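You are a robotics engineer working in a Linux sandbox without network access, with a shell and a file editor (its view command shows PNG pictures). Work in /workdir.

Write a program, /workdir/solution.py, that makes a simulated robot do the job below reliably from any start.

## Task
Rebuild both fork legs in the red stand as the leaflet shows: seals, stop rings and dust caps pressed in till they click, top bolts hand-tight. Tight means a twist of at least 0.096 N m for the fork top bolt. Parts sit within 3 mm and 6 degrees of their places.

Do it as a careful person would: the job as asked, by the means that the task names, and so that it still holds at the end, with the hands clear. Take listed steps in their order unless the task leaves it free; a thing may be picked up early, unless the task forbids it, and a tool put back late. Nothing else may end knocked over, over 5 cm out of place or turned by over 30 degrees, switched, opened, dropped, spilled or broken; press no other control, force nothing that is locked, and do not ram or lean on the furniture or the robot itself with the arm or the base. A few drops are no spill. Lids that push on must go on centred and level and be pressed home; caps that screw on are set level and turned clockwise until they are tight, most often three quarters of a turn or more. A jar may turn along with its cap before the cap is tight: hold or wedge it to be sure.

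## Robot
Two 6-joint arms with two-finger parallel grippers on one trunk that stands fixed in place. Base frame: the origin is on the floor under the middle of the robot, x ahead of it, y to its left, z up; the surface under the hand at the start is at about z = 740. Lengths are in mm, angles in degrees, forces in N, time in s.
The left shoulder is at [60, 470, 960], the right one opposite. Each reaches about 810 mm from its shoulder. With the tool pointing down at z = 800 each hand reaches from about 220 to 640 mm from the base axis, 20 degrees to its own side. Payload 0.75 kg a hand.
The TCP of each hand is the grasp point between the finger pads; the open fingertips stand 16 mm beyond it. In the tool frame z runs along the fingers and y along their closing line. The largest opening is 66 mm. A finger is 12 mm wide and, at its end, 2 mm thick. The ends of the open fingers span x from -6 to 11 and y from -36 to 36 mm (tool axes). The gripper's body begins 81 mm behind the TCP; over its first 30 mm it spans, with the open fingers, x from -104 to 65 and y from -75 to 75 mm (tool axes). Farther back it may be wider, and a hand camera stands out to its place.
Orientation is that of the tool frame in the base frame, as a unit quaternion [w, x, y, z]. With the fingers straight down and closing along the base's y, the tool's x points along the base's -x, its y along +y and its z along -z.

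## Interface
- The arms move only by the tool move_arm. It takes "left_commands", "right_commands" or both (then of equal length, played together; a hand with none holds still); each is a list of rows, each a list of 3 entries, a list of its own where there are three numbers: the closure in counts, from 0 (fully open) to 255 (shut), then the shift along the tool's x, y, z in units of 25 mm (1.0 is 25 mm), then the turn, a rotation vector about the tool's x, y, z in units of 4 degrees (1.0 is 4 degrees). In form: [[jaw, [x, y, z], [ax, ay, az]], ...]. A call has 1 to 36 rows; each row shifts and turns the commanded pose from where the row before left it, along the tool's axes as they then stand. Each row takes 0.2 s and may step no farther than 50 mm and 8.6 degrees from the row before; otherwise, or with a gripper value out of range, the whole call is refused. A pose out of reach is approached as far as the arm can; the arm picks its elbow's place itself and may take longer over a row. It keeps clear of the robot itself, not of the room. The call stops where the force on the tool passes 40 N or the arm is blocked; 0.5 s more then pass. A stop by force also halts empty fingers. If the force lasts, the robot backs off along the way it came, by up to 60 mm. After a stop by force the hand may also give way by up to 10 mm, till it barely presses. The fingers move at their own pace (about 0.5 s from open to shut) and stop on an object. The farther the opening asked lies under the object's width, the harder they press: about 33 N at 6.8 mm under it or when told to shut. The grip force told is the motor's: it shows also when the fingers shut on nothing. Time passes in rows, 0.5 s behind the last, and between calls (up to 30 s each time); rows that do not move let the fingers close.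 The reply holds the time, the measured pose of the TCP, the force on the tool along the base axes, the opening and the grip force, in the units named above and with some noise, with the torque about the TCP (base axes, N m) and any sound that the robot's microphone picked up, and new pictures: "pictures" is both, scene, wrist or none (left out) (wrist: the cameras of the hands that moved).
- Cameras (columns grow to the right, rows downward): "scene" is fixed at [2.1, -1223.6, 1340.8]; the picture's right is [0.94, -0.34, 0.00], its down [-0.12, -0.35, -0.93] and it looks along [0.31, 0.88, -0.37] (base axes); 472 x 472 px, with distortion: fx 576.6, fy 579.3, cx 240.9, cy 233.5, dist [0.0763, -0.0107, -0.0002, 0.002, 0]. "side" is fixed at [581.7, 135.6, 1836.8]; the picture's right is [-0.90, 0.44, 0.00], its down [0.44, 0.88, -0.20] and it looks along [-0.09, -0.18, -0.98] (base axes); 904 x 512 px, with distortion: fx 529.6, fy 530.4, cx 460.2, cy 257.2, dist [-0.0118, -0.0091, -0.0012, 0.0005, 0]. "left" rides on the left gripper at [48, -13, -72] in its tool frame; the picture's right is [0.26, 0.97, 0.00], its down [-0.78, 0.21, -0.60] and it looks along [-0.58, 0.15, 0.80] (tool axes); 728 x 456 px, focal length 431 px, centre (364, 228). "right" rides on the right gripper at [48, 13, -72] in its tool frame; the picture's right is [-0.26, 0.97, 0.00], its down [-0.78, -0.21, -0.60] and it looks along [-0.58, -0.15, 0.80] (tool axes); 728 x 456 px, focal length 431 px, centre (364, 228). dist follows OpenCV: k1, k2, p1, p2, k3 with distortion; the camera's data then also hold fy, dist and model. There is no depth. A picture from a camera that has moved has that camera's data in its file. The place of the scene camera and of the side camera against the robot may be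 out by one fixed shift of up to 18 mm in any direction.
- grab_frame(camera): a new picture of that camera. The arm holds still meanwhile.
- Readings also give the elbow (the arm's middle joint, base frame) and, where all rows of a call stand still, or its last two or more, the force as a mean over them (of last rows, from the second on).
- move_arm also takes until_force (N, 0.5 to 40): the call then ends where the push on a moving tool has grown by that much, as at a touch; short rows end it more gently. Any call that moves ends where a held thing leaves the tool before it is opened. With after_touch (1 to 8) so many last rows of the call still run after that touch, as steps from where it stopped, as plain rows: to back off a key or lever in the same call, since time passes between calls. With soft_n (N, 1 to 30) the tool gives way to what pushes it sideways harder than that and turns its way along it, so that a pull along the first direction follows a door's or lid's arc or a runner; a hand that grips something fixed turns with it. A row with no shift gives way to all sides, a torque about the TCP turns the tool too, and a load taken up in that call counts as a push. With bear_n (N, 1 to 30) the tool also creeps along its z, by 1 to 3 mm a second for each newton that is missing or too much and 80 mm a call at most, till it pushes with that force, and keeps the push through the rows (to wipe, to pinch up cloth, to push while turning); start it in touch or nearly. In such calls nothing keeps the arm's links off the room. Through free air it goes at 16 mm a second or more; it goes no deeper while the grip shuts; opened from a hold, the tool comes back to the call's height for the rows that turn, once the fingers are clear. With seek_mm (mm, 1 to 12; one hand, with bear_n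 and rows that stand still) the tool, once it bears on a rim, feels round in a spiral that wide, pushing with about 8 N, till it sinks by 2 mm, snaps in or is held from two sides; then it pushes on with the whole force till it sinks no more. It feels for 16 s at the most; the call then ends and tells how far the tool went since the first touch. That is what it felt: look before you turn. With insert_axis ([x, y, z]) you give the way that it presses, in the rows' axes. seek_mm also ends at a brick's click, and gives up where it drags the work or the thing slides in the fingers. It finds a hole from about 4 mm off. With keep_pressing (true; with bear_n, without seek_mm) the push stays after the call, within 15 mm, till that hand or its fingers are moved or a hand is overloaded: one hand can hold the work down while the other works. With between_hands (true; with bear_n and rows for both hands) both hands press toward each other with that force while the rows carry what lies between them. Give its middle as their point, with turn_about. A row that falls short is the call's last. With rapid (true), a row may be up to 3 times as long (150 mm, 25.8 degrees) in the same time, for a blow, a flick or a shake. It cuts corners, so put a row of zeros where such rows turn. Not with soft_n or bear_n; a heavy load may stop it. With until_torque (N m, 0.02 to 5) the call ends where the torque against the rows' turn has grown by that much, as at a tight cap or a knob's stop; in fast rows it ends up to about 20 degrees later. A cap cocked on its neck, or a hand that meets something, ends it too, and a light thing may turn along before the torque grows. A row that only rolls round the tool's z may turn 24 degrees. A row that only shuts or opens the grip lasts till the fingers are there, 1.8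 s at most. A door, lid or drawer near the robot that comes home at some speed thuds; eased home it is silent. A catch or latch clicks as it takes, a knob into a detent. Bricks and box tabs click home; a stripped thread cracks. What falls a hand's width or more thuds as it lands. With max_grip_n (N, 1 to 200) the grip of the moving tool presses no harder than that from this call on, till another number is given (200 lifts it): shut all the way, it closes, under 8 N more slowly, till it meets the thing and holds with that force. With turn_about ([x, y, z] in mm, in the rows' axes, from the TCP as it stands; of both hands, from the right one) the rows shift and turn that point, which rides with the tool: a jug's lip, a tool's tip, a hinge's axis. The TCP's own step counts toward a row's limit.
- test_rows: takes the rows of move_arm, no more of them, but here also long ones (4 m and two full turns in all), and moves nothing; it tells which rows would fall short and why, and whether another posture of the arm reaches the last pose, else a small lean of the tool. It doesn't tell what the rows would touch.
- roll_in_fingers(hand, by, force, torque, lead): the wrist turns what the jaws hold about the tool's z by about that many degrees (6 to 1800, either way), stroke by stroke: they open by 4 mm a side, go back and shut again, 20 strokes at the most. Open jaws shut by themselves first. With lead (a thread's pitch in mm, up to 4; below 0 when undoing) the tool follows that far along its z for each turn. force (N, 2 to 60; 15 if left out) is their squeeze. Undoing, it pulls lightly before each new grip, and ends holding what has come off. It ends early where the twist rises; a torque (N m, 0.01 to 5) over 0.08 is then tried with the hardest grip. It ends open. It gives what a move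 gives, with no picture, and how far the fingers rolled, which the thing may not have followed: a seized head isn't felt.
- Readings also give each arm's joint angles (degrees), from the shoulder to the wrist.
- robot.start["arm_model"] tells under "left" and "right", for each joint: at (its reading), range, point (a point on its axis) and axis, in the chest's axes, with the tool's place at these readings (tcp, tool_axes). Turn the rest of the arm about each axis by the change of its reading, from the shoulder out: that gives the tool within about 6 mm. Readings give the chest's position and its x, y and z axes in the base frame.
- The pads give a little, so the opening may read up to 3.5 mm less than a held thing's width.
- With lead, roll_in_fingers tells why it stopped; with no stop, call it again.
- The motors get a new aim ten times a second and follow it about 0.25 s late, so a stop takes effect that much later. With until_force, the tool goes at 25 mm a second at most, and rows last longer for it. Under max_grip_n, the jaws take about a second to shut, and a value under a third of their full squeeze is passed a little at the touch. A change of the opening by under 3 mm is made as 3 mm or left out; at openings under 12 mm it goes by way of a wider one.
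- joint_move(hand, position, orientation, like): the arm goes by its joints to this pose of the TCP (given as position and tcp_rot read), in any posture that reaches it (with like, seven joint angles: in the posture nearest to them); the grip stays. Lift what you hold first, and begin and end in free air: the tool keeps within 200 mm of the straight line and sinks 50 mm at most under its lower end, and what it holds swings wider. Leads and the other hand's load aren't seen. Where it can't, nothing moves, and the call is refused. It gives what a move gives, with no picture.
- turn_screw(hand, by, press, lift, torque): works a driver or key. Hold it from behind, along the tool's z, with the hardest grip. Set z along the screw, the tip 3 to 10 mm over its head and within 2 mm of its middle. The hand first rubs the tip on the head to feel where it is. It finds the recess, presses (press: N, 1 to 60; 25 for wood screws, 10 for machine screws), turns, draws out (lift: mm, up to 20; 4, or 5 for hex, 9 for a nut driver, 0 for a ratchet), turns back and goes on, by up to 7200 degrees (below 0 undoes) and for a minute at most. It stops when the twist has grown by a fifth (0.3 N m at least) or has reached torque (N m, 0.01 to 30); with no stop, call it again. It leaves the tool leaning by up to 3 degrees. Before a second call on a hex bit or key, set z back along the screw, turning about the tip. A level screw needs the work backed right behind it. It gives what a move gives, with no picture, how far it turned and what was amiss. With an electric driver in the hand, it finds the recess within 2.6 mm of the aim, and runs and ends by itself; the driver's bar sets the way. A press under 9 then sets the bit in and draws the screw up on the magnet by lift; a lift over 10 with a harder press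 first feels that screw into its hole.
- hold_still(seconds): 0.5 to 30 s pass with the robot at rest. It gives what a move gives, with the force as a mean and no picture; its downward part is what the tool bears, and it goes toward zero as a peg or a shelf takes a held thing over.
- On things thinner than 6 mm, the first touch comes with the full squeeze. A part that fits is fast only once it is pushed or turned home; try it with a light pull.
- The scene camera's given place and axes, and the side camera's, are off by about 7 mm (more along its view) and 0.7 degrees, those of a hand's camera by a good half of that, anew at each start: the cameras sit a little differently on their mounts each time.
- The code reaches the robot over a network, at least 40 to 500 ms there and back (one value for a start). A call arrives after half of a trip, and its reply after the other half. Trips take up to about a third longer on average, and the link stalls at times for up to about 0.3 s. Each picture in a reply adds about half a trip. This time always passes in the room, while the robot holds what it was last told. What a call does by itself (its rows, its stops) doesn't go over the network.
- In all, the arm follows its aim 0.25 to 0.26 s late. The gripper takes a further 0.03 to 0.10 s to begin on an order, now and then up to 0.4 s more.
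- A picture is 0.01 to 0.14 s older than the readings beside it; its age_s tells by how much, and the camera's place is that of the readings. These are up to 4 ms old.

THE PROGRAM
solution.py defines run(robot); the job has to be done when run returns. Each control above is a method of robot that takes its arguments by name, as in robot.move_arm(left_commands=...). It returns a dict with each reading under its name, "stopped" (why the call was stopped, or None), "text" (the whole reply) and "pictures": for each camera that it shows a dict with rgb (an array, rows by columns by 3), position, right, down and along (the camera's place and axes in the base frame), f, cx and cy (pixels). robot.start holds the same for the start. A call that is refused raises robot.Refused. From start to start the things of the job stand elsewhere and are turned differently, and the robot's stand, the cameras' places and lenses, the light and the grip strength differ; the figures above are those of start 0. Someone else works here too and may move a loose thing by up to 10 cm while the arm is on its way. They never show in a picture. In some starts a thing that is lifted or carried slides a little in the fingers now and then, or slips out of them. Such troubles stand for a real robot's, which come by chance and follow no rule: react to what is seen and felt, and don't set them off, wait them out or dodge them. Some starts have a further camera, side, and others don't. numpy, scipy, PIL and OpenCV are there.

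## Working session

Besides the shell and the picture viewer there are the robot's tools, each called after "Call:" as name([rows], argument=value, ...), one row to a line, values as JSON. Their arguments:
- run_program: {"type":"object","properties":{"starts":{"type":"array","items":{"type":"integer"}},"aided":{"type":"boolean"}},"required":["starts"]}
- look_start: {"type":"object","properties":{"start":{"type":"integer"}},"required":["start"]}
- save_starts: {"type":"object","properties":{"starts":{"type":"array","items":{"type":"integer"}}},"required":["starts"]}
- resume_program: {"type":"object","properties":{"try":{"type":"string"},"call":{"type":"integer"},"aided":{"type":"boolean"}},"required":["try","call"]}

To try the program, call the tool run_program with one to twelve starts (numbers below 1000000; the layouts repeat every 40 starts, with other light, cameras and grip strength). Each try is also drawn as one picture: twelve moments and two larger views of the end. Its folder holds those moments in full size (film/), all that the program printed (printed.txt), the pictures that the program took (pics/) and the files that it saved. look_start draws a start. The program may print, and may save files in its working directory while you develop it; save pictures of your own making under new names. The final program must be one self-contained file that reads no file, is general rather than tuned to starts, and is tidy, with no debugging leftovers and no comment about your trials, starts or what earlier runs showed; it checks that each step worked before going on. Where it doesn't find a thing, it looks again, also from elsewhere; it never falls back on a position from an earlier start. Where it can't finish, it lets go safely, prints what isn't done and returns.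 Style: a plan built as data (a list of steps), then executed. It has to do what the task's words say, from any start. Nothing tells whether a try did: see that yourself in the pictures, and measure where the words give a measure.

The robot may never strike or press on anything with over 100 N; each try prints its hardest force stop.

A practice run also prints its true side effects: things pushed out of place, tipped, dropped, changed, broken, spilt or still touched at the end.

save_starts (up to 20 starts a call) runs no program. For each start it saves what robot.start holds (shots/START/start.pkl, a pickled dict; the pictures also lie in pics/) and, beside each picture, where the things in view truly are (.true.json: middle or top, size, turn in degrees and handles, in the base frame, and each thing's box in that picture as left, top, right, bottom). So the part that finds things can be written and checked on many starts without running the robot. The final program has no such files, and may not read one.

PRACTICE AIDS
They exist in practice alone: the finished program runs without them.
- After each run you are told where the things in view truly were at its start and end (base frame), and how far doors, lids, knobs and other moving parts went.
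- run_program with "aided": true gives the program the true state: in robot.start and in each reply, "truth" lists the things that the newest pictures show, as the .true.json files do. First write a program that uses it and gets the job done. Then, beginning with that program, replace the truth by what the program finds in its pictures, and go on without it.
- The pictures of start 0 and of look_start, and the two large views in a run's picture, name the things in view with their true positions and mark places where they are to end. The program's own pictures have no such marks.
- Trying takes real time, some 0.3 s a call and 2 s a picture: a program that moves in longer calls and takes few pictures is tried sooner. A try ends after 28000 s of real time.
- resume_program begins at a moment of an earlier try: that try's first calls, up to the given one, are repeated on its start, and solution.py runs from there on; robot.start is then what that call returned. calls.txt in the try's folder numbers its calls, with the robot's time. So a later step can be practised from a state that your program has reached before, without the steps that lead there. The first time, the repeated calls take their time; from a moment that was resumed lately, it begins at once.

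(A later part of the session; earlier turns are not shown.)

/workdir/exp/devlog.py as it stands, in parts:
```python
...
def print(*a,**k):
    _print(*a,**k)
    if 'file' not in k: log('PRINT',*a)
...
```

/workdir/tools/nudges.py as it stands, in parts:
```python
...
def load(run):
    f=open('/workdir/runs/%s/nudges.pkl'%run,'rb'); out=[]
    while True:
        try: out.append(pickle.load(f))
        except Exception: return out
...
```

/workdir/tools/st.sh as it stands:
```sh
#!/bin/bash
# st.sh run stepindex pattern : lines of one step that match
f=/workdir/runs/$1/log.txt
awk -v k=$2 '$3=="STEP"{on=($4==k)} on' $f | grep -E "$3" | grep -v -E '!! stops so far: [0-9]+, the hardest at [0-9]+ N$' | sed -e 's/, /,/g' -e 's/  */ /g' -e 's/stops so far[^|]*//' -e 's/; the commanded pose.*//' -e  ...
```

```bash
cd /workdir; W=170 tools/st.sh 052_start102 12 '.' | grep -v ' fit ' | head -24;  W=170 tools/st.sh 052_start90 12 '.' | grep -v ' fit ' | head -40 | grep -E '!!|rise|travel|plan_pick|PRINT'; grep -A400 'STEP 12' runs/052_start102/log.txt | grep -m2 -E 'rise|set_gap left 0'
```

```text
680  STEP 12 left tube
680  > make_handy left tube@[564,225.5,768]^[0,57.3,0]
680  plan_pick left tube@[564,225.5,768]^[0,57.3,0] -> cost 35.9 gap 35 tilt 82 roll 0
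680  < make_handy -> tube@[564,225.5,768]^[0,57.3,0]
680  > take left tube@[564,225.5,768]^[0,57.3,0]
680  plan_pick left tube@[564,225.5,768]^[0,57.3,0] -> cost 35.9 gap 35 tilt 82 roll 0
682  travel left gap 35.4/0.1 F [-2,1,-1] miss [0,0.1,0.1,-0.2,0.3,0.2]
683  refit (v201) tube -> (tube@[563.2,224.5,768]^[-0,57.3,-0] 0.86) TRUE [564,225,768] tilt 90
684  glide left miss [0.9,1,1.1] gap 35.4/0 F [-7,4,0]
685  refit (v202) tube -> (tube@[563.5,224.8,767.9]^[-0.1,57.3,-0.1] 0.86) TRUE [564,225,768] tilt 90
686  glide left miss [-0.2,-1.5,-0.4] gap 35.4/0 F [-20,9,1]
691  settle left -> True 5 calls,miss [0.3,0.6,-0.1] above 0.1
692  set_gap left 0.00 gap 25.3 force 33.2
693  !! stopped in row 6 (left hand): the force on the tool passed its limit at 40 N (the readings are from after the stop)
693  PRINT left leg,tube in,gold end down: the left arm was stopped in row 6 (left hand): the force on the tool passed its limit at 40 N (the readings are from after the 
693  > recover
694  !! stopped in row 10 (left hand): the force on the tool passed its limit at 40 N (the readings are from after the stop)
694  PRINT left leg,tube in,gold end down: the left arm was stopped in row 10 (left hand): the force on the tool passed its limit at 40 N (the readings are from after the
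694  > recover
695  !! stopped in row 11 (left hand): the force on the tool passed its limit at 40 N (the readings are from after the stop)
695  PRINT left leg,tube in,gold end down: the left arm was stopped in row 11 (left hand): the force on the tool passed its limit at 40 N (the readings are from after the
695  > recover
696  !! stopped in row 10 (left hand): the force on the tool passed its limit at 40 N (the readings are from after the stop)
696  PRINT left leg,tube in,gold end down: the left arm was stopped in row 10 (left hand): the force on the tool passed its limit at 40 N (the readings are from after the
368  plan_pick left tube@[564,225.5,768]^[0,57.3,0] -> cost 20.5 gap 35 tilt 82 roll 180
368  plan_pick left tube@[564,225.5,768]^[0,57.3,0] -> cost 20.5 gap 35 tilt 82 roll 180
369  travel left gap 35/0.1 F [-8,4,-1] miss [-0.2,0.3,0.2,-0.1,-0,0.1]
380  rise left 45 gap 25.4/32.9 F [0,0,-13] held [566,224.9,772.9]^[-0,57.3,-0.3]
382  !! stopped in row 6 (left hand): the force on the tool passed its limit at 40 N (the readings are from after the stop)
383  !! stopped in row 7 (left hand): the force on the tool passed its limit at 40 N (the readings are from after the stop)
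384  !! stopped in row 8 (left hand): the force on the tool passed its limit at 40 N (the readings are from after the stop)
385  !! stopped in row 9 (left hand): the force on the tool passed its limit at 40 N (the readings are from after the stop)
386  !! stopped in row 10 (left hand): the force on the tool passed its limit at 40 N (the readings are from after the stop)
387  !! stopped in row 8 (left hand): the force on the tool passed its limit at 40 N (the readings are from after the stop)
388  !! stopped in row 8 (left hand): the force on the tool passed its limit at 40 N (the readings are from after the stop)
389  !! stopped in row 8 (left hand): the force on the tool passed its limit at 40 N (the readings are from after the stop)
389  PRINT left leg,tube in,gold end down: the left arm does not get on
390  !! stopped in row 11 (left hand): the force on the tool passed its limit at 40 N (the readings are from after the stop)
391  !! stopped in row 11 (left hand): the force on the tool passed its limit at 40 N (the readings are from after the stop)
391  PRINT left leg,tube in,gold end down: the left arm was stopped in row 11 (left hand): the force on the tool passed its limit at 40 N (the readings are from after the
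392  rise left 30 gap 25.4/32.8 F [13,-7,-15] held [535.7,236.3,793.1]^[0.7,57.2,3.8]
393  !! stopped in row 3 (left hand): the force on the tool passed its limit at 40 N (the readings are from after the stop)
394  !! stopped in row 6 (left hand): the force on the tool passed its limit at 40 N (the readings are from after the stop)
395  !! stopped in row 7 (left hand): the force on the tool passed its limit at 40 N (the readings are from after the stop)
396  !! stopped in row 10 (left hand): the force on the tool passed its limit at 40 N (the readings are from after the stop)
 692   1643     set_gap left 0.00 -> None gap 25.3 force 33.2
 719   1704     rise left 30 -> None | q [-22, 64, 42, 7, 43, -117] gap 25.3/33.3 F [12, -5, -13] held [554.9, 238.4, 783.1]^[0.2, 57.3, 2.1]
```

```bash
cd /workdir; cat tools/nudges.py; cd tools; OMP_NUM_THREADS=1 timeout 100 python3 capstat.py $(cd ../runs; ls -d 051_*) 2>&1 | cut -c1-170 | head -40
```

```text
import pickle,sys,glob,numpy as np
np.set_printoptions(precision=2,suppress=True,linewidth=220)
def load(run):
    f=open('/workdir/runs/%s/nudges.pkl'%run,'rb'); out=[]
    while True:
        try: out.append(pickle.load(f))
        except Exception: return out
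if __name__=='__main__':
    run,a,b=sys.argv[1],int(sys.argv[2]),int(sys.argv[3])
    for d in load(run):
        if a<=d['n']<=b:
            print(d['n'],d['hand'][0],'T' if d['touching'] else ' ','rows',d['rows'],'q',d['q0'].round().astype(int),'want',d['goal']-d['q0'],'got',d['q1']-d['q0'],'\n      sag',d['sag'],'slack',d['slack'],'head',d['heading'].astype(int),'F',d['force'].round())
start40 l tilt 50 roll 180 rel fwd -0.9 side 0.0 z 1073.7 lean -1.2 0.8 -> ok 0.42
start40 r tilt 45 roll 180 rel fwd -0.1 side -0.2 z 1075.1 lean -0.2 0.1 -> PERCH s 0.53 fwd -0.2 side -1.6 z 1072.4 lean -1 -14
start43 l tilt 46 roll 180 rel fwd 0.3 side 0.3 z 1076.6 lean 0.7 -0.0 -> PERCH s 0.49 fwd 0.9 side 0.1 z 1078.0 lean -20 -21
start43 r tilt 47 roll 180 rel fwd 0.6 side -0.1 z 1078.0 lean -0.4 0.2 -> PERCH s 0.71 fwd 0.8 side -3.0 z 1071.6 lean 7 -15
start43 r tilt 50 roll 180 rel fwd -0.1 side -0.4 z 1075.4 lean 0.1 0.4 -> PERCH s 0.72 fwd -2.2 side -2.2 z 1071.8 lean -1 -13
start43 r tilt 53 roll 180 rel fwd -0.6 side -0.0 z 1076.0 lean 1.3 0.2 -> PERCH s 0.79 fwd -1.3 side 0.1 z 1071.2 lean -11 -4
start43 r tilt 49 roll 180 rel fwd 0.8 side 0.1 z 1075.5 lean 0.4 -0.4 -> ok 0.28
start44 r tilt 45 roll 180 rel fwd 0.4 side -0.2 z 1074.3 lean 0.7 -0.9 -> PERCH s 0.75 fwd -1.2 side -2.4 z 1069.7 lean 1 -13
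start44 r tilt 50 roll 180 rel fwd -0.0 side 0.5 z 1074.9 lean 0.6 0.5 -> ok 0.29
start44 l tilt 58 roll 0 rel fwd -0.7 side -0.4 z 1078.8 lean -1.5 -1.0 -> PERCH s 0.76 fwd -2.4 side 0.1 z 1070.6 lean -15 4
start44 l tilt 61 roll 180 rel fwd -0.2 side 0.3 z 1073.9 lean 0.9 -0.7 -> PERCH s 0.78 fwd -0.7 side 0.7 z 1067.6 lean -0 8
start44 l tilt 61 roll 180 rel fwd -0.2 side 0.6 z 1074.1 lean 0.8 -0.4 -> ok 0.31
start50 r tilt 44 roll 180 rel fwd 0.1 side 0.1 z 1074.0 lean 0.3 -0.7 -> PERCH s 0.76 fwd 1.3 side -0.7 z 1068.3 lean 1 -11
start50 r tilt 61 roll 180 rel fwd -0.1 side -0.4 z 1076.2 lean 0.6 -0.2 -> PERCH s 0.78 fwd -0.1 side -1.1 z 1068.6 lean -12 -8
start50 r tilt 57 roll 180 rel fwd 0.4 side -0.0 z 1072.9 lean 0.8 0.3 -> ok 0.28
start59 l tilt 45 roll 180 rel fwd -0.3 side -1.1 z 1075.9 lean 1.0 -1.1 -> PERCH s 0.67 fwd -0.3 side -2.1 z 1070.1 lean -6 -15
start59 l tilt 51 roll 180 rel fwd -0.3 side 0.7 z 1075.0 lean 0.8 0.2 -> PERCH s 0.66 fwd -0.0 side 1.8 z 1070.0 lean -6 14
start59 l tilt 50 roll 180 rel fwd 0.3 side -0.3 z 1074.7 lean 0.4 0.7 -> ok 0.28
start59 r tilt 45 roll 180 rel fwd -0.2 side 0.5 z 1075.2 lean 1.6 0.2 -> ok 0.27
start69 r tilt 42 roll 180 rel fwd -0.0 side 0.1 z 1078.5 lean 0.1 -0.6 -> PERCH s 0.57 fwd -0.4 side 2.0 z 1069.9 lean -15 -21
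start69 r tilt 42 roll 180 rel fwd 0.0 side 0.0 z 1066.0 lean 0.0 0.0 -> ok 0.40
```

```bash
cd /workdir; python3 tools/nudges.py 052_start102 684 700 | cut -c1-210 | head -44;  python3 tools/nudges.py 052_start90 379 386 | cut -c1-210
```

```text
685 l   rows 6 q [ -23   59   50    9   37 -122] want [  0.22   8.21 -10.56  -1.15   2.29   1.45] got [  0.12   8.33 -10.72  -1.21   2.27   1.55] 
      sag [-0.03 -0.7   0.08  0.51 -0.17 -0.35] slack [0.16 1.09 0.4  0.17 0.25 0.17] head [ 1  1 -1 -1  1  1] F [-20.   9.   1.]
686 l   rows 1 q [ -23   67   39    8   39 -120] want [ 0.14  0.    0.33  0.   -0.45  0.  ] got [ 0.1  -0.04  0.29  0.35 -0.42 -0.6 ] 
      sag [ 0.02 -0.76  0.16  0.54 -0.16 -0.4 ] slack [0.16 1.09 0.4  0.17 0.25 0.17] head [ 1  1 -1 -1  1  1] F [-16.   7.   0.]
687 l   rows 1 q [ -23   67   39    9   38 -121] want [ 0.    0.    0.2   0.   -0.24  0.09] got [-0.    0.05 -0.13 -0.28  0.15 -0.14] 
      sag [ 0.04 -0.76  0.17  0.54 -0.17 -0.4 ] slack [0.16 1.09 0.41 0.17 0.26 0.17] head [ 1  1  1 -1 -1  1] F [-22.  10.   3.]
688 l   rows 1 q [ -23   67   39    8   39 -121] want [ 0.    0.    0.19  0.19 -0.23  0.18] got [ 0.   -0.05  0.1   0.27 -0.32  0.2 ] 
      sag [ 0.04 -0.76  0.36  0.54 -0.39 -0.26] slack [0.16 1.09 0.41 0.17 0.26 0.17] head [ 1  1  1 -1 -1  1] F [-1.  1.  0.]
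689 l   rows 1 q [ -23   67   39    9   38 -121] want [ 0.    0.    0.24  0.   -0.11  0.07] got [-0.   -0.    0.11  0.01 -0.18  0.31] 
      sag [ 0.04 -0.76  0.4   0.51 -0.34 -0.27] slack [0.16 1.09 0.41 0.16 0.26 0.17] head [ 1  1  1  1 -1  1] F [-1. -1.  0.]
690 l   rows 1 q [ -23   67   40    9   38 -120] want [ 0.    0.    0.16  0.    0.   -0.06] got [ 0.   -0.03  0.18 -0.34 -0.02  0.09] 
      sag [ 0.04 -0.76  0.47  0.51 -0.3  -0.38] slack [0.16 1.09 0.41 0.16 0.26 0.17] head [ 1  1  1  1 -1  1] F [-10.   5.  -0.]
692 l   rows 7 q [ -23   67   40    8   38 -120] want [ 0.   -3.63 -0.3   0.    0.    0.  ] got [-0.04 -0.09  0.26  0.37 -0.28 -0.21] 
      sag [ 0.04 -0.76  0.46  0.51 -0.3  -0.44] slack [0.16 1.09 0.41 0.16 0.26 0.17] head [ 1  1  1  1 -1 -1] F [19. -9. -0.]
693 l   rows 7 q [ -23   67   40    9   38 -120] want [ 0.   -2.42 -0.3   0.    0.    0.  ] got [ 0.02 -0.09 -0.06  0.11  0.56 -0.12] 
      sag [ 0.04 -0.76  0.46  0.51 -0.3  -0.44] slack [0.16 1.09 0.41 0.16 0.26 0.17] head [ 1  1  1  1 -1 -1] F [16. -7. -1.]
694 l   rows 7 q [ -23   67   40    9   38 -120] want [ 0.   -2.42 -0.3   0.    0.    0.  ] got [ 0.01 -0.17  0.18 -0.11  0.15  0.22] 
      sag [ 0.04 -0.76  0.46  0.51 -0.3  -0.44] slack [0.16 1.09 0.41 0.16 0.26 0.17] head [ 1  1  1  1 -1 -1] F [ 7. -4.  0.]
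695 l   rows 7 q [ -23   67   40    9   38 -120] want [ 0.   -2.42 -0.3   0.    0.    0.  ] got [ 0.06 -0.08 -0.01 -0.29  0.38  0.23] 
      sag [ 0.04 -0.76  0.46  0.51 -0.3  -0.44] slack [0.16 1.09 0.41 0.16 0.26 0.17] head [ 1  1  1  1 -1 -1] F [14. -6.  1.]
696 l   rows 7 q [ -23   67   40    8   39 -120] want [ 0.   -2.43 -0.3   0.    0.    0.  ] got [ 0.04 -0.15  0.1   0.11  0.11  0.24] 
      sag [ 0.04 -0.76  0.46  0.51 -0.3  -0.44] slack [0.16 1.09 0.41 0.16 0.26 0.17] head [ 1  1  1  1 -1 -1] F [14. -7. -1.]
697 l   rows 7 q [ -23   67   40    8   39 -120] want [ 0.   -2.43 -0.3   0.    0.    0.  ] got [ 0.08 -0.16  0.02 -0.29  0.33  0.52] 
      sag [ 0.04 -0.76  0.46  0.51 -0.3  -0.44] slack [0.16 1.09 0.41 0.16 0.26 0.17] head [ 1  1  1  1 -1 -1] F [14. -6. -1.]
698 l   rows 7 q [ -23   66   40    8   39 -119] want [ 0.   -2.43 -0.3   0.    0.    0.  ] got [ 0.03 -0.17  0.18  0.18  0.2  -0.03] 
      sag [ 0.04 -0.76  0.46  0.51 -0.3  -0.44] slack [0.16 1.09 0.41 0.16 0.26 0.17] head [ 1  1  1  1 -1 -1] F [14. -7. -1.]
699 l   rows 7 q [ -23   66   41    8   39 -119] want [ 0.   -2.43 -0.3   0.    0.    0.  ] got [ 0.06 -0.05 -0.18 -0.22  0.51  0.34] 
      sag [ 0.04 -0.76  0.46  0.51 -0.3  -0.44] slack [0.16 1.09 0.41 0.16 0.26 0.17] head [ 1  1  1  1 -1 -1] F [13. -6. -1.]
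700 l   rows 7 q [ -23   66   40    8   40 -119] want [ 0.   -2.43 -0.3   0.    0.    0.  ] got [-0.   -0.24  0.18  0.13  0.21  0.11] 
      sag [ 0.04 -0.76  0.46  0.51 -0.3  -0.44] slack [0.16 1.09 0.41 0.16 0.26 0.17] head [ 1  1  1  1 -1 -1] F [13. -6. -1.]
379 l   rows 7 q [-27  64  47  18  30  57] want [ 0.  -3.7 -0.3  0.   0.   0. ] got [ 0.04 -0.19 -0.41 -0.52  0.35  0.78] 
      sag [ 0.09 -0.68 -0.33  0.05 -0.36  0.09] slack [0.13 0.9  0.29 0.11 0.15 0.14] head [ 1  1  1 -1  1  1] F [ -0.  -0. -13.]
381 l   rows 69 q [-27  64  47  17  30  58] want [-22.44 -27.07   7.09  58.52  -3.12  47.  ] got [ 0.02 -0.4   0.93 -0.11  0.58  0.1 ] 
      sag [ 0.03 -0.79 -0.24  0.02 -0.23  0.03] slack [0.13 0.9  0.26 0.11 0.15 0.14] head [ 1 -1 -1 -1  1  1] F [ 6. -3.  0.]
382 l   rows 128 q [-27  63  47  17  31  58] want [-22.46 -26.67   6.16  58.64  -3.7   46.9 ] got [-0.02 -0.72  0.76 -0.24  0.83 -0.26] 
      sag [ 0.03 -0.79 -0.24  0.02 -0.23  0.03] slack [0.13 0.9  0.26 0.11 0.15 0.14] head [ 1 -1 -1 -1  1  1] F [-10.   4.   1.]
383 l   rows 158 q [-27  63  48  17  32  57] want [-22.44 -25.94   5.4   58.87  -4.53  47.16] got [ 0.08 -0.9   1.03 -0.34  0.3   0.37] 
      sag [ 0.03 -0.79 -0.24  0.02 -0.23  0.03] slack [0.13 0.9  0.26 0.11 0.15 0.14] head [ 1 -1 -1 -1  1  1] F [-2.  0. -0.]
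384 l   rows 208 q [-27  62  49  17  32  58] want [-22.53 -25.04   4.38  59.22  -4.83  46.8 ] got [ 0.04 -0.87  0.67 -0.97  1.18  0.58] 
      sag [ 0.03 -0.79 -0.24  0.02 -0.23  0.03] slack [0.13 0.9  0.26 0.11 0.15 0.14] head [ 1 -1 -1 -1  1  1] F [-4.  2.  1.]
385 l   rows 210 q [-26  61  50  16  33  58] want [-22.56 -24.17   3.71  60.18  -6.01  46.22] got [-0.02 -0.98  0.77 -0.73  1.71  0.63] 
      sag [ 0.03 -0.79 -0.24  0.02 -0.23  0.03] slack [0.13 0.9  0.26 0.11 0.15 0.14] head [ 1 -1 -1 -1  1  1] F [-14.   8.   1.]
386 l   rows 213 q [-27  60  51  15  35  59] want [-22.54 -23.18   2.94  60.91  -7.72  45.59] got [-0.04 -0.3   0.09 -0.18  1.    0.62] 
      sag [ 0.03 -0.79 -0.24  0.02 -0.23  0.03] slack [0.13 0.9  0.26 0.11 0.15 0.14] head [ 1 -1 -1 -1  1  1] F [ 2. -0. -0.]
```

```bash
cd /workdir; cat > tools/t2.py <<'EOF'
from nudges import *
import os
for run in sorted(os.listdir('/workdir/runs')):
    if run[:3] not in ('051','052'): continue
    D=load(run); prev=None
    for i,d in enumerate(D):
        if d['held']=='tube' and prev!='tube':
            for d in D[i:i+(1 if D[i]['q1'][1]-D[i]['q0'][1]<-2 else 3)]:
                print(run[4:],d['hand'][0],d['q0'].round().astype(int),'want',(d['goal']-d['q0'])[[1,2,4]],'got',(d['q1']-d['q0'])[[1,2,4]],'sag',d['sag'][[1,2,4]],'aim0',(d['aim0']-d['q0'])[[1,2,4]],'F',d['force'].round())
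        prev=D[i]['held']
EOF
cd tools; python3 t2.py | cut -c1-200
```

```text
start40 l [-17  50  71 -32  56  94] want [-4.66 -0.47  4.33] got [-3.57 -0.39  4.25] sag [-0.66 -0.26 -0.11] aim0 [-0.68 -0.46 -0.16] F [ 4. -1. -8.]
start40 l [ -30   19   73  -57   60 -104] want [ 0.51  2.53 -1.74] got [-0.03  2.45 -1.54] sag [-0.84 -0.28 -0.21] aim0 [-0.71 -0.53 -0.14] F [ 5. -2. -1.]
start40 l [ -30   19   76  -59   59 -100] want [0.64 0.   0.  ] got [ 0.38 -0.05  0.03] sag [-0.67 -0.24 -0.3 ] aim0 [-0.31 -0.22 -0.41] F [ 4. -2. -2.]
start40 l [ -30   20   76  -59   59 -100] want [0.   0.14 0.  ] got [-0.02  0.57 -0.01] sag [-0.53 -0.24 -0.3 ] aim0 [-0.4  -0.17 -0.44] F [ 3. -2. -3.]
start40 r [ 17  47  77  36  48 -99] want [-4.84 -0.45  4.4 ] got [-3.75 -0.16  4.23] sag [-0.58 -0.43 -0.22] aim0 [-0.56 -0.36 -0.15] F [16.  5. -7.]
start40 r [  60   19   73  -57   60 -108] want [-0.1   4.47 -2.23] got [-0.03  4.91 -2.31] sag [-0.79 -0.14 -0.36] aim0 [-0.85 -0.06 -0.52] F [-2. -2. -6.]
start40 r [  60   19   78  -60   58 -103] want [ 0.    0.   -0.33] got [-0.05 -0.13 -0.  ] sag [-0.8  -0.36 -0.32] aim0 [-0.84 -0.58 -0.26] F [-0. -1. -4.]
start40 r [  60   19   78  -61   58 -102] want [1.29 0.   0.  ] got [ 1.05 -0.25 -0.05] sag [-0.8  -0.36 -0.5 ] aim0 [-0.81 -0.39 -0.69] F [ 2.  6. -1.]
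start43 l [-17  49  73 -34  53  92] want [-4.71 -0.5   4.39] got [-3.39 -0.04  3.99] sag [-0.56 -0.18 -0.31] aim0 [-0.69 -0.06 -0.32] F [-5.  2. -9.]
start43 l [ -29   20   73  -59   61 -103] want [-0.04  3.29 -1.99] got [ 0.01  3.13 -1.91] sag [-0.85 -0.34 -0.09] aim0 [-0.86 -0.72 -0.04] F [12. -6.  2.]
start43 l [ -29   20   76  -61   59 -100] want [0. 0. 0.] got [-0.    0.15 -0.22] sag [-0.86 -0.27 -0.13] aim0 [-0.88 -0.24 -0.14] F [13. -7.  0.]
start43 l [-30  20  76 -61  59 -99] want [0.   0.13 0.  ] got [-0.03  0.45  0.3 ] sag [-0.86 -0.27 -0.13] aim0 [-0.88 -0.39  0.08] F [ 1. -2. -7.]
start43 r [ 19  46  80  33  43 -99] want [-4.91 -0.47  4.44] got [-3.32 -0.23  4.43] sag [-0.4  -0.08 -0.31] aim0 [-0.37 -0.09 -0.35] F [ 7.  2. -9.]
start43 r [  62   19   74  -61   58 -106] want [ 0.27  3.94 -2.35] got [ 0.34  3.79 -2.23] sag [-0.67 -0.04 -0.39] aim0 [-0.65 -0.04 -0.57] F [4. 9. 2.]
start43 r [  62   19   77  -63   56 -102] want [0. 0. 0.] got [0.01 0.09 0.1 ] sag [-0.69  0.04 -0.45] aim0 [-0.75  0.1  -0.51] F [ 1.  4. -2.]
start43 r [  62   19   77  -63   56 -102] want [0. 0. 0.] got [-0.03  0.07 -0.16] sag [-0.69  0.04 -0.45] aim0 [-0.76  0.02 -0.62] F [ 2.  3. -2.]
start44 r [   5   52   68   35   56 -106] want [-4.6  -0.45  4.24] got [-3.57 -0.38  4.07] sag [-0.64 -0.13 -0.36] aim0 [-0.65 -0.17 -0.27] F [19.  2. -6.]
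start44 r [  52   18   74  -59   69 -100] want [ 0.5   3.43 -2.  ] got [ 0.26  3.75 -1.86] sag [-0.64 -0.07 -0.49] aim0 [-0.59  0.18 -0.86] F [-7. -9. -9.]
start44 r [ 52  18  77 -61  67 -97] want [0. 0. 0.] got [ 0.   -0.18  0.07] sag [-0.52 -0.24 -0.56] aim0 [-0.38 -0.37 -0.6 ] F [-0. -1. -4.]
start44 r [ 52  18  77 -61  67 -96] want [0.   0.14 0.  ] got [-0.02  0.12 -0.02] sag [-0.52 -0.24 -0.56] aim0 [-0.38 -0.2  -0.67] F [-1. -3. -4.]
start44 l [-26  59  54 -28  45  78] want [-4.38 -0.38  4.26] got [-3.14  0.04  4.2 ] sag [-0.57 -0.1  -0.27] aim0 [-0.6  -0.09 -0.25] F [16. -7. -8.]
start44 l [-51  30  55  17  34 155] want [-0.6   4.16 -3.08] got [-0.17  3.96 -3.45] sag [-0.95 -0.41  0.12] aim0 [-1.   -0.3   0.27] F [ 6. -7. -3.]
start44 l [-51  30  59  19  30 153] want [-0.45  0.53  0.  ] got [-0.06  0.2   0.15] sag [-1.17 -0.32  0.3 ] aim0 [-1.35 -0.23  0.49] F [ 6. -6. -6.]
start44 l [-51  30  59  19  30 153] want [-0.33  0.21  0.  ] got [-0.18  0.13 -0.  ] sag [-1.36 -0.15  0.3 ] aim0 [-1.55  0.02  0.34] F [ 4. -4. -6.]
start50 r [ 14  62  49  14  38 -93] want [-4.4  -0.18  4.45] got [-1.22  0.01  4.32] sag [-0.52 -0.13 -0.11] aim0 [-0.51 -0.09 -0.18] F [-2. -0. -1.]
start50 r [ 14  61  49  13  43 -91] want [-2.86 -0.26  3.04] got [-0.38 -0.02  1.93] sag [-0.52 -0.13 -0.11] aim0 [0. 0. 0.] F [ 0. -0.  0.]
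start50 r [ 14  60  49  12  45 -90] want [-33.74  20.39  -9.43] got [-34.05  21.06 -10.11] sag [-0.45 -0.17 -0.14] aim0 [ 0.07 -0.04 -0.02] F [ 7.  3. -2.]
start50 r [23 26 70 69 35 99] want [ 0.82  2.4  -0.46] got [ 0.74  2.61 -0.64] sag [-0.27 -0.5   0.2 ] aim0 [-0.12 -0.91  0.32] F [ 3.  1. -3.]
start50 r [23 27 72 75 34 93] want [1.07 0.   0.  ] got [ 1.05  0.14 -0.14] sag [-0.23 -0.61  0.29] aim0 [-0.18 -0.75  0.41] F [ 1.  2. -4.]
start50 r [23 28 73 75 34 93] want [ 0.16  2.99 -0.53] got [-0.01  3.34 -0.86] sag [-0.23 -0.61  0.29] aim0 [-0.22 -0.88  0.54] F [-0.  2. -3.]
start50 l [-22  64  45   0  37  74] want [-4.25 -0.39  4.64] got [-1.08 -0.49  4.58] sag [-0.58  0.24 -0.3 ] aim0 [-0.75  0.3  -0.34] F [ 18.  -8. -15.]
start50 l [-21  63  44   1  42  73] want [-25.4   -2.   -10.13] got [-0.22  0.29 -0.22] sag [-0.75 -0.01 -0.2 ] aim0 [-3.22  0.15 -0.22] F [17. -6. -0.]
start50 l [-21  62  45   1  42  73] want [-25.19  -2.29  -9.92] got [-1.1   0.21  1.89] sag [-0.75 -0.01 -0.2 ] aim0 [0. 0. 0.] F [12. -4. -0.]
start50 l [-48  37  44  47  31 136] want [  6.43 -16.02  15.11] got [  5.89 -14.42  14.49] sag [-0.42 -0.87  0.01] aim0 [-0.36 -1.76  0.2 ] F [-1. -1. -3.]
start50 l [-47  43  29  32  46 150] want [ 0.   0.  -0.3] got [ 0.04  0.91 -1.33] sag [-0.15 -1.57  0.32] aim0 [ 0.11 -2.47  0.63] F [-1.  2. -8.]
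start50 l [-47  43  30  32  44 151] want [-0.6   0.    0.48] got [-0.6  -0.42  0.04] sag [-0.15 -1.57  0.64] aim0 [ 0.07 -3.38  1.36] F [ 14. -16.   5.]
start59 l [-11  48  75 -33  57  94] want [-4.73 -0.51  4.4 ] got [-3.58 -0.31  4.27] sag [-0.85 -0.04 -0.31] aim0 [-0.97 -0.05 -0.29] F [ 0.  1. -8.]
start59 l [ -23   19   73  -60   73 -101] want [ 0.01  3.44 -1.99] got [-0.04  3.47 -2.27] sag [-0.85 -0.15 -0.26] aim0 [-0.79 -0.17 -0.37] F [14. -5.  2.]
start59 l [-23  19  76 -61  71 -98] want [0.   0.22 0.  ] got [-0.01  0.13  0.31] sag [-0.82 -0.17 -0.12] aim0 [-0.8  -0.26  0.11] F [ 8. -3. -0.]
start59 l [-23  19  76 -61  71 -98] want [ 0.    0.   -0.14] got [-0.01 -0.02 -0.03] sag [-0.82 -0.13 -0.12] aim0 [-0.79 -0.08 -0.2 ] F [-8.  3. -8.]
start59 r [ 22  47  76  37  41 -94] want [-4.85 -0.39  4.41] got [-4.29 -0.09  4.07] sag [-0.75 -0.06 -0.32] aim0 [-0.85 -0.01 -0.34] F [10.  3. -5.]
start59 r [  61   20   72  -53   47 -115] want [ 0.22  3.1  -2.33] got [ 0.02  3.36 -2.27] sag [-0.73 -0.34 -0.2 ] aim0 [-0.78 -0.34 -0.58] F [ 2.  0. -5.]
start59 r [  61   20   75  -55   45 -111] want [ 0.    0.   -0.17] got [-0.   -0.01  0.06] sag [-0.67 -0.46 -0.22] aim0 [-0.52 -0.6  -0.26] F [-2. -6. -8.]
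start59 r [  61   20   75  -55   45 -112] want [ 0.    0.   -0.11] got [-0.02 -0.15  0.03] sag [-0.67 -0.46 -0.36] aim0 [-0.51 -0.59 -0.46] F [ -4. -10.  -9.]
start69 r [   5   56   58   32   51 -103] want [-4.38 -0.5   4.33] got [-3.03 -0.78  4.63] sag [-0.63  0.24 -0.53] aim0 [-0.7   0.21 -0.65] F [ 5.  0. -6.]
start69 r [  47   21   73  -62   60 -101] want [ 0.93  2.23 -1.78] got [ 0.92  2.43 -1.74] sag [-0.45 -0.42 -0.32] aim0 [-0.17 -0.78 -0.28] F [7. 9. 0.]
start69 r [ 46  22  75 -64  58 -98] want [0. 0. 0.] got [-0.   -0.03  0.08] sag [-0.44 -0.52 -0.34] aim0 [-0.44 -0.64 -0.33] F [-0. -0. -5.]
start69 r [ 46  22  75 -63  58 -98] want [0. 0. 0.] got [ 0.01 -0.02  0.04] sag [-0.44 -0.52 -0.34] aim0 [-0.44 -0.61 -0.41] F [ 0.  0. -4.]
start69 l [-24  62  46  -7  46  73] want [-3.99 -0.92  4.87] got [-2.67 -1.06  5.14] sag [-0.23 -0.29 -0.25] aim0 [-0.3  -0.1  -0.53] F [-13.   6.  -6.]
start69 l [-49  45  23  16  47 165] want [-4.64 11.02 -6.04] got [-1.01  4.12 -2.03] sag [-1.3   0.49 -0.94] aim0 [-2.25  2.07 -1.55] F [-23.  27. -16.]
start69 l [-49  44  28  17  45 164] want [-68.75  67.46  29.79] got [-0.95  1.09  0.27] sag [-0.76  0.08 -0.47] aim0 [ 0.54 -0.42  0.48] F [ 5. -6.  5.]
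start69 l [-48  43  29  16  45 162] want [-67.8   66.38  29.51] got [-0.44  1.41  0.59] sag [-0.76  0.08 -0.47] aim0 [0. 0. 0.] F [ 10. -12.   8.]
start102 r [ 14  61  50  15  37 -90] want [-4.4  -0.24  4.51] got [-2.52  0.12  4.19] sag [-0.21 -0.14 -0.47] aim0 [-0.16 -0.05 -0.4 ] F [ 22.   5. -10.]
start102 r [ 23  26  71  70  33 103] want [ 0.15  2.47 -0.89] got [ 0.26  2.77 -1.22] sag [-0.53 -0.2  -0.29] aim0 [-0.71 -0.5  -0.28] F [ 4.  0. -2.]
start102 r [23 26 74 76 32 97] want [ 0.   -0.2   0.24] got [-0.03  0.07  0.03] sag [-0.59 -0.35 -0.13] aim0 [-0.65 -0.49  0.04] F [-3. -0. -3.]
start102 r [23 26 74 77 32 96] want [0.  0.  0.1] got [ 0.01 -0.01  0.15] sag [-0.59 -0.44 -0.07] aim0 [-0.62 -0.62  0.08] F [-2.  0. -4.]
start102 l [ -23   67   40    8   38 -120] want [-3.63 -0.3   0.  ] got [-0.09  0.26 -0.28] sag [-0.76  0.46 -0.3 ] aim0 [-0.69  0.31 -0.13] F [19. -9. -0.]
start102 l [ -23   67   40    9   38 -120] want [-2.42 -0.3   0.  ] got [-0.09 -0.06  0.56] sag [-0.76  0.46 -0.3 ] aim0 [0. 0. 0.] F [16. -7. -1.]
start102 l [ -23   67   40    9   38 -120] want [-2.42 -0.3   0.  ] got [-0.17  0.18  0.15] sag [-0.76  0.46 -0.3 ] aim0 [0. 0. 0.] F [ 7. -4.  0.]
start109 r [  7  56  58  27  51 -98] want [-4.25 -0.75  4.61] got [-2.91 -0.31  4.42] sag [-0.56 -0.14 -0.27] aim0 [-0.63 -0.2  -0.11] F [-3. -0. -8.]
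start109 r [ 47  22  75 -67  58 -96] want [ 0.11  2.69 -1.52] got [ 0.33  2.8  -1.32] sag [-0.71 -0.28 -0.35] aim0 [-0.95 -0.55 -0.33] F [ 2.  0. -3.]
start109 r [ 47  22  78 -69  57 -92] want [0. 0. 0.] got [-0.06  0.11 -0.01] sag [-0.82 -0.34 -0.45] aim0 [-0.95 -0.37 -0.61] F [-2. -4. -5.]
start109 r [ 47  22  78 -69  57 -92] want [ 0.    0.   -0.23] got [ 0.04 -0.04 -0.25] sag [-0.82 -0.34 -0.45] aim0 [-0.89 -0.48 -0.6 ] F [-3. -4. -5.]
start109 l [-32  60  54  23  31  45] want [-4.66  0.17  4.17] got [-2.98  0.31  4.28] sag [-0.55 -0.15 -0.25] aim0 [-0.59 -0.18 -0.12] F [ 8. -5. -9.]
start109 l [ -38   37   54  -70   27 -107] want [-0.29  3.01 -0.89] got [-0.05  3.14 -0.95] sag [-0.65 -0.19 -0.18] aim0 [-0.87 -0.36 -0.09] F [ 8. -5. -0.]
start109 l [-38  37  57 -77  26 -99] want [-0.32  0.19  0.  ] got [ 0.    0.23 -0.11] sag [-0.72 -0.26 -0.15] aim0 [-0.9  -0.33 -0.12] F [ 1. -1. -3.]
start109 l [ -38   37   57  -77   26 -100] want [-0.33  0.    0.11] got [-0.05  0.08  0.02] sag [-0.9  -0.28 -0.15] aim0 [-1.04 -0.29 -0.01] F [ 6. -7. -1.]
start114 l [-11  53  66 -33  54  97] want [-4.55 -0.47  4.24] got [-3.05 -0.05  3.99] sag [-0.89  0.29 -0.34] aim0 [-1.04  0.15 -0.31] F [ 6. -2. -8.]
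start114 l [ -23   20   74  -58   57 -108] want [-0.66  2.32 -1.54] got [-0.2   2.54 -1.7 ] sag [-1.12 -0.22 -0.17] aim0 [-1.45 -0.72  0.01] F [12. -5. -2.]
start114 l [ -24   20   77  -59   56 -106] want [-0.43  0.    0.  ] got [-0.24  0.07  0.02] sag [-1.35 -0.33 -0.09] aim0 [-1.56 -0.45 -0.02] F [ 6. -3. -4.]
start114 l [ -24   19   77  -59   56 -105] want [0. 0. 0.] got [-0.   -0.05 -0.05] sag [-1.45 -0.33 -0.09] aim0 [-1.54 -0.52 -0.04] F [ 2. -2. -7.]
start114 r [ 23  54  62  25  43 -85] want [-4.42 -0.58  4.57] got [-2.86 -0.34  4.49] sag [-0.54 -0.27  0.02] aim0 [-0.55 -0.26  0.  ] F [ 1. -1. -8.]
start114 r [  54   24   69  -49   35 -124] want [ 0.02  3.15 -2.32] got [ 0.25  3.04 -2.17] sag [-0.72 -0.16 -0.31] aim0 [-1.   -0.17 -0.55] F [7. 8. 0.]
start114 r [  54   24   72  -54   33 -118] want [0.   0.   0.09] got [0.02 0.05 0.42] sag [-0.79 -0.1  -0.38] aim0 [-0.95 -0.09 -0.47] F [-2. -4. -5.]
start114 r [  54   24   72  -54   34 -118] want [ 0.    0.   -0.29] got [ 0.    0.01 -0.13] sag [-0.79 -0.1  -0.48] aim0 [-0.97 -0.14 -0.72] F [-1. -2. -4.]
start81 r [   6   43   86   38   47 -114] want [-5.19 -0.36  4.45] got [-4.19  0.06  4.17] sag [-0.73 -0.13 -0.28] aim0 [-0.79 -0.14 -0.27] F [-6. -1. -6.]
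start81 r [ 59  20  71 -61  85 -93] want [-0.13  3.47 -1.98] got [ 0.02  3.6  -1.94] sag [-0.72 -0.13 -0.31] aim0 [-0.92 -0.06 -0.4 ] F [ 3.  4. -1.]
start81 r [ 59  20  75 -62  83 -90] want [0. 0. 0.] got [-0.01  0.02 -0.03] sag [-0.72 -0.19 -0.33] aim0 [-0.87 -0.27 -0.35] F [6. 7. 0.]
start81 r [ 59  20  75 -62  83 -89] want [0.   0.14 0.  ] got [0.03 0.22 0.03] sag [-0.72 -0.19 -0.33] aim0 [-0.86 -0.3  -0.32] F [ 3.  2. -2.]
start81 l [-27  54  64 -30  48  85] want [-4.51 -0.44  4.34] got [-2.88 -0.36  4.44] sag [-1.04  0.51 -0.47] aim0 [-1.22  0.56 -0.68] F [ 21. -11.  -7.]
start81 l [ -46   25   66  -32   35 -139] want [-0.56  2.43 -2.34] got [-0.12  2.79 -2.55] sag [-1.2  -0.12 -0.36] aim0 [-1.61 -0.2  -0.54] F [ 11. -12.   0.]
start81 l [ -46   25   69  -35   32 -136] want [-0.48  0.   -0.11] got [-0.31  0.03  0.05] sag [-1.42 -0.3  -0.25] aim0 [-1.63 -0.49 -0.18] F [ 1. -3. -6.]
start81 l [ -46   24   69  -35   32 -137] want [ 0.   -0.16  0.  ] got [-0.03 -0.04  0.02] sag [-1.51 -0.3  -0.35] aim0 [-1.6  -0.52 -0.4 ] F [ 2. -2. -4.]
start84 r [   5   52   68   36   55 -106] want [-4.61 -0.44  4.23] got [-3.34 -0.28  4.13] sag [-0.7  -0.24 -0.21] aim0 [-0.7  -0.32 -0.19] F [ 9.  1. -9.]
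start84 r [  52   19   74  -59   69 -100] want [-0.29  3.36 -1.62] got [-0.03  3.26 -1.35] sag [-0.7  -0.24 -0.33] aim0 [-0.95 -0.02 -0.56] F [-2. -4. -4.]
start84 r [ 52  19  77 -60  67 -97] want [0. 0. 0.] got [-0.02  0.   -0.03] sag [-0.77 -0.19 -0.47] aim0 [-0.98 -0.08 -0.67] F [ 1. -2. -4.]
start84 r [ 52  19  77 -60  67 -97] want [0. 0. 0.] got [ 0.   -0.01 -0.  ] sag [-0.77 -0.19 -0.47] aim0 [-0.96 -0.08 -0.64] F [-2. -5. -6.]
start84 l [-26  59  54 -27  45  78] want [-4.36 -0.4   4.28] got [-3.29  0.23  4.21] sag [-1.22  0.14  0.01] aim0 [-1.24  0.05 -0.26] F [ 2. -0. -9.]
start84 l [-51  31  54  17  34 156] want [-1.65  5.22 -2.97] got [-0.58  4.84 -2.95] sag [-0.89 -0.06 -0.15] aim0 [-1.23  0.44 -0.42] F [ 8. -9. -2.]
start84 l [-51  30  59  18  31 154] want [-1.    0.38  0.  ] got [-0.71  0.69 -0.07] sag [-1.22  0.13 -0.16] aim0 [-1.96  0.31 -0.12] F [ -8.   9. -11.]
start84 l [-51  30  60  18  31 153] want [-0.44  0.   -0.21] got [-0.08 -0.22 -0.32] sag [-1.36 -0.03 -0.16] aim0 [-1.51 -0.18 -0.05] F [ -3.   5. -10.]
start87 r [  11   44   84   39   45 -105] want [-5.06 -0.41  4.43] got [-4.06 -0.23  4.27] sag [-0.87 -0.14 -0.11] aim0 [-0.91 -0.07 -0.24] F [12.  2. -8.]
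start87 r [ 60  19  74 -59  72 -97] want [ 0.03  3.28 -1.82] got [ 0.37  3.44 -1.63] sag [-0.74 -0.14 -0.27] aim0 [-0.91 -0.14 -0.46] F [-2. -5. -6.]
start87 r [ 60  19  77 -61  70 -94] want [ 0.    0.   -0.33] got [-0.03 -0.04 -0.34] sag [-0.84 -0.22 -0.36] aim0 [-1.11 -0.24 -0.53] F [-4. -8. -8.]
start87 r [ 60  19  77 -61  70 -94] want [0.   0.19 0.  ] got [-0.01  0.2   0.03] sag [-0.84 -0.22 -0.36] aim0 [-1.07 -0.2  -0.35] F [ 1.  0. -3.]
start87 l [-22  49  72 -36  46  92] want [-4.78 -0.37  4.32] got [-3.54  0.08  4.2 ] sag [-1.29  0.21 -0.22] aim0 [-1.45  0.23 -0.11] F [ 8. -3. -7.]
start87 l [ -38   19   75  -51   43 -120] want [ 0.47  0.   -0.12] got [ 0.1  -0.11  0.1 ] sag [-0.99 -0.27 -0.04] aim0 [-1.05 -1.    0.08] F [-5.  5. -6.]
start87 l [ -38   19   75  -50   43 -120] want [0.45 0.   0.36] got [ 0.15 -0.05  0.38] sag [-0.87 -0.27 -0.16] aim0 [-0.63 -0.91 -0.12] F [-10.   8.  -9.]
start87 l [ -38   19   75  -49   43 -120] want [0.3 0.  0. ] got [ 0.29 -0.05  0.12] sag [-0.72 -0.27 -0.17] aim0 [-0.57 -0.86 -0.18] F [-6.  2. -7.]
start90 r [ 18  59  57  -7  28 -73] want [-4.68  0.14  4.51] got [-2.95  0.53  4.43] sag [-0.62  0.19 -0.3 ] aim0 [-0.8   0.27 -0.39] F [18.  7. -8.]
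start90 r [ 44  27  75 -94  37 -83] want [1.62 1.4  0.1 ] got [1.63 1.27 0.35] sag [-0.22 -0.67 -0.39] aim0 [ 0.04 -1.47 -0.83] F [ 1.  1. -2.]
start90 r [ 43  28  77 -99  38 -77] want [0.   0.41 0.  ] got [-0.03  0.8   0.  ] sag [-0.23 -0.6  -0.46] aim0 [-0.23 -0.56 -0.65] F [ 8.  7. -0.]
start90 r [  43   28   77 -100   38  -76] want [0. 0. 0.] got [0.01 0.02 0.07] sag [-0.23 -0.79 -0.46] aim0 [-0.2  -0.98 -0.65] F [ 2.  0. -2.]
start90 l [-27  64  47  18  30  57] want [-3.7 -0.3  0. ] got [-0.19 -0.41  0.35] sag [-0.68 -0.33 -0.36] aim0 [-0.8  -0.36 -0.22] F [ -0.  -0. -13.]
start90 l [-27  64  47  17  30  58] want [-27.07   7.09  -3.12] got [-0.4   0.93  0.58] sag [-0.79 -0.24 -0.23] aim0 [-3.57  0.04 -0.59] F [ 6. -3.  0.]
start90 l [-27  63  47  17  31  58] want [-26.67   6.16  -3.7 ] got [-0.72  0.76  0.83] sag [-0.79 -0.24 -0.23] aim0 [0. 0. 0.] F [-10.   4.   1.]
start90 l [-49  37  54  77  27 104] want [-0.27  2.08 -0.59] got [-0.02  2.48 -0.61] sag [-1.1 -0.3 -0.3] aim0 [-1.29 -0.44 -0.39] F [ 10. -11.  -5.]
start90 l [-49  37  56  79  27 101] want [-0.28  0.    0.  ] got [-0.3   0.09  0.08] sag [-1.22 -0.5  -0.29] aim0 [-1.29 -0.78 -0.27] F [  9. -11.  -5.]
start90 l [-49  37  57  79  27 101] want [0. 0. 0.] got [-0.04 -0.14 -0.03] sag [-1.22 -0.5  -0.29] aim0 [-1.21 -0.88 -0.35] F [-8. 10. -9.]
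start92 r [  9  53  64  36  55 -97] want [-4.49 -0.52  4.24] got [-2.94 -0.67  4.12] sag [-0.58 -0.24 -0.17] aim0 [-0.59 -0.36 -0.29] F [21.  3. -8.]
start92 r [  52   20   73  -55   60 -104] want [-0.06  3.32 -2.2 ] got [-0.02  3.54 -2.39] sag [-0.52 -0.57 -0.19] aim0 [-0.63 -0.69 -0.37] F [ 2.  1. -3.]
start92 r [  52   20   76  -58   58 -100] want [0. 0. 0.] got [0.   0.03 0.22] sag [-0.52 -0.68 -0.1 ] aim0 [-0.57 -0.8  -0.01] F [-3. -4. -5.]
start92 r [  52   20   76  -57   58 -100] want [ 0.    0.   -0.12] got [ 0.03 -0.08  0.03] sag [-0.52 -0.68 -0.1 ] aim0 [-0.57 -0.83 -0.23] F [ -8. -11.  -9.]
start92 l [-23  54  64 -24  41  87] want [-4.46 -0.56  4.59] got [-2.77 -0.21  4.5 ] sag [-0.57  0.07 -0.44] aim0 [-0.62  0.24 -0.46] F [18. -6. -8.]
start92 l [-54  23  70  51  34 124] want [-0.24  2.88 -1.95] got [ 0.    2.84 -1.62] sag [-0.72 -0.25 -0.21] aim0 [-0.94 -0.36 -0.22] F [ 4. -8.  0.]
start92 l [-54  23  73  55  32 119] want [ 0.   -0.19  0.  ] got [ 0.01 -0.    0.03] sag [-0.86 -0.23 -0.37] aim0 [-0.95 -0.23 -0.54] F [ 2. -4. -1.]
start92 l [-54  23  73  56  32 118] want [1.03 0.   0.  ] got [ 0.98  0.04 -0.2 ] sag [-0.86 -0.3  -0.37] aim0 [-0.93 -0.5  -0.48] F [ 2. -2. -2.]
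```

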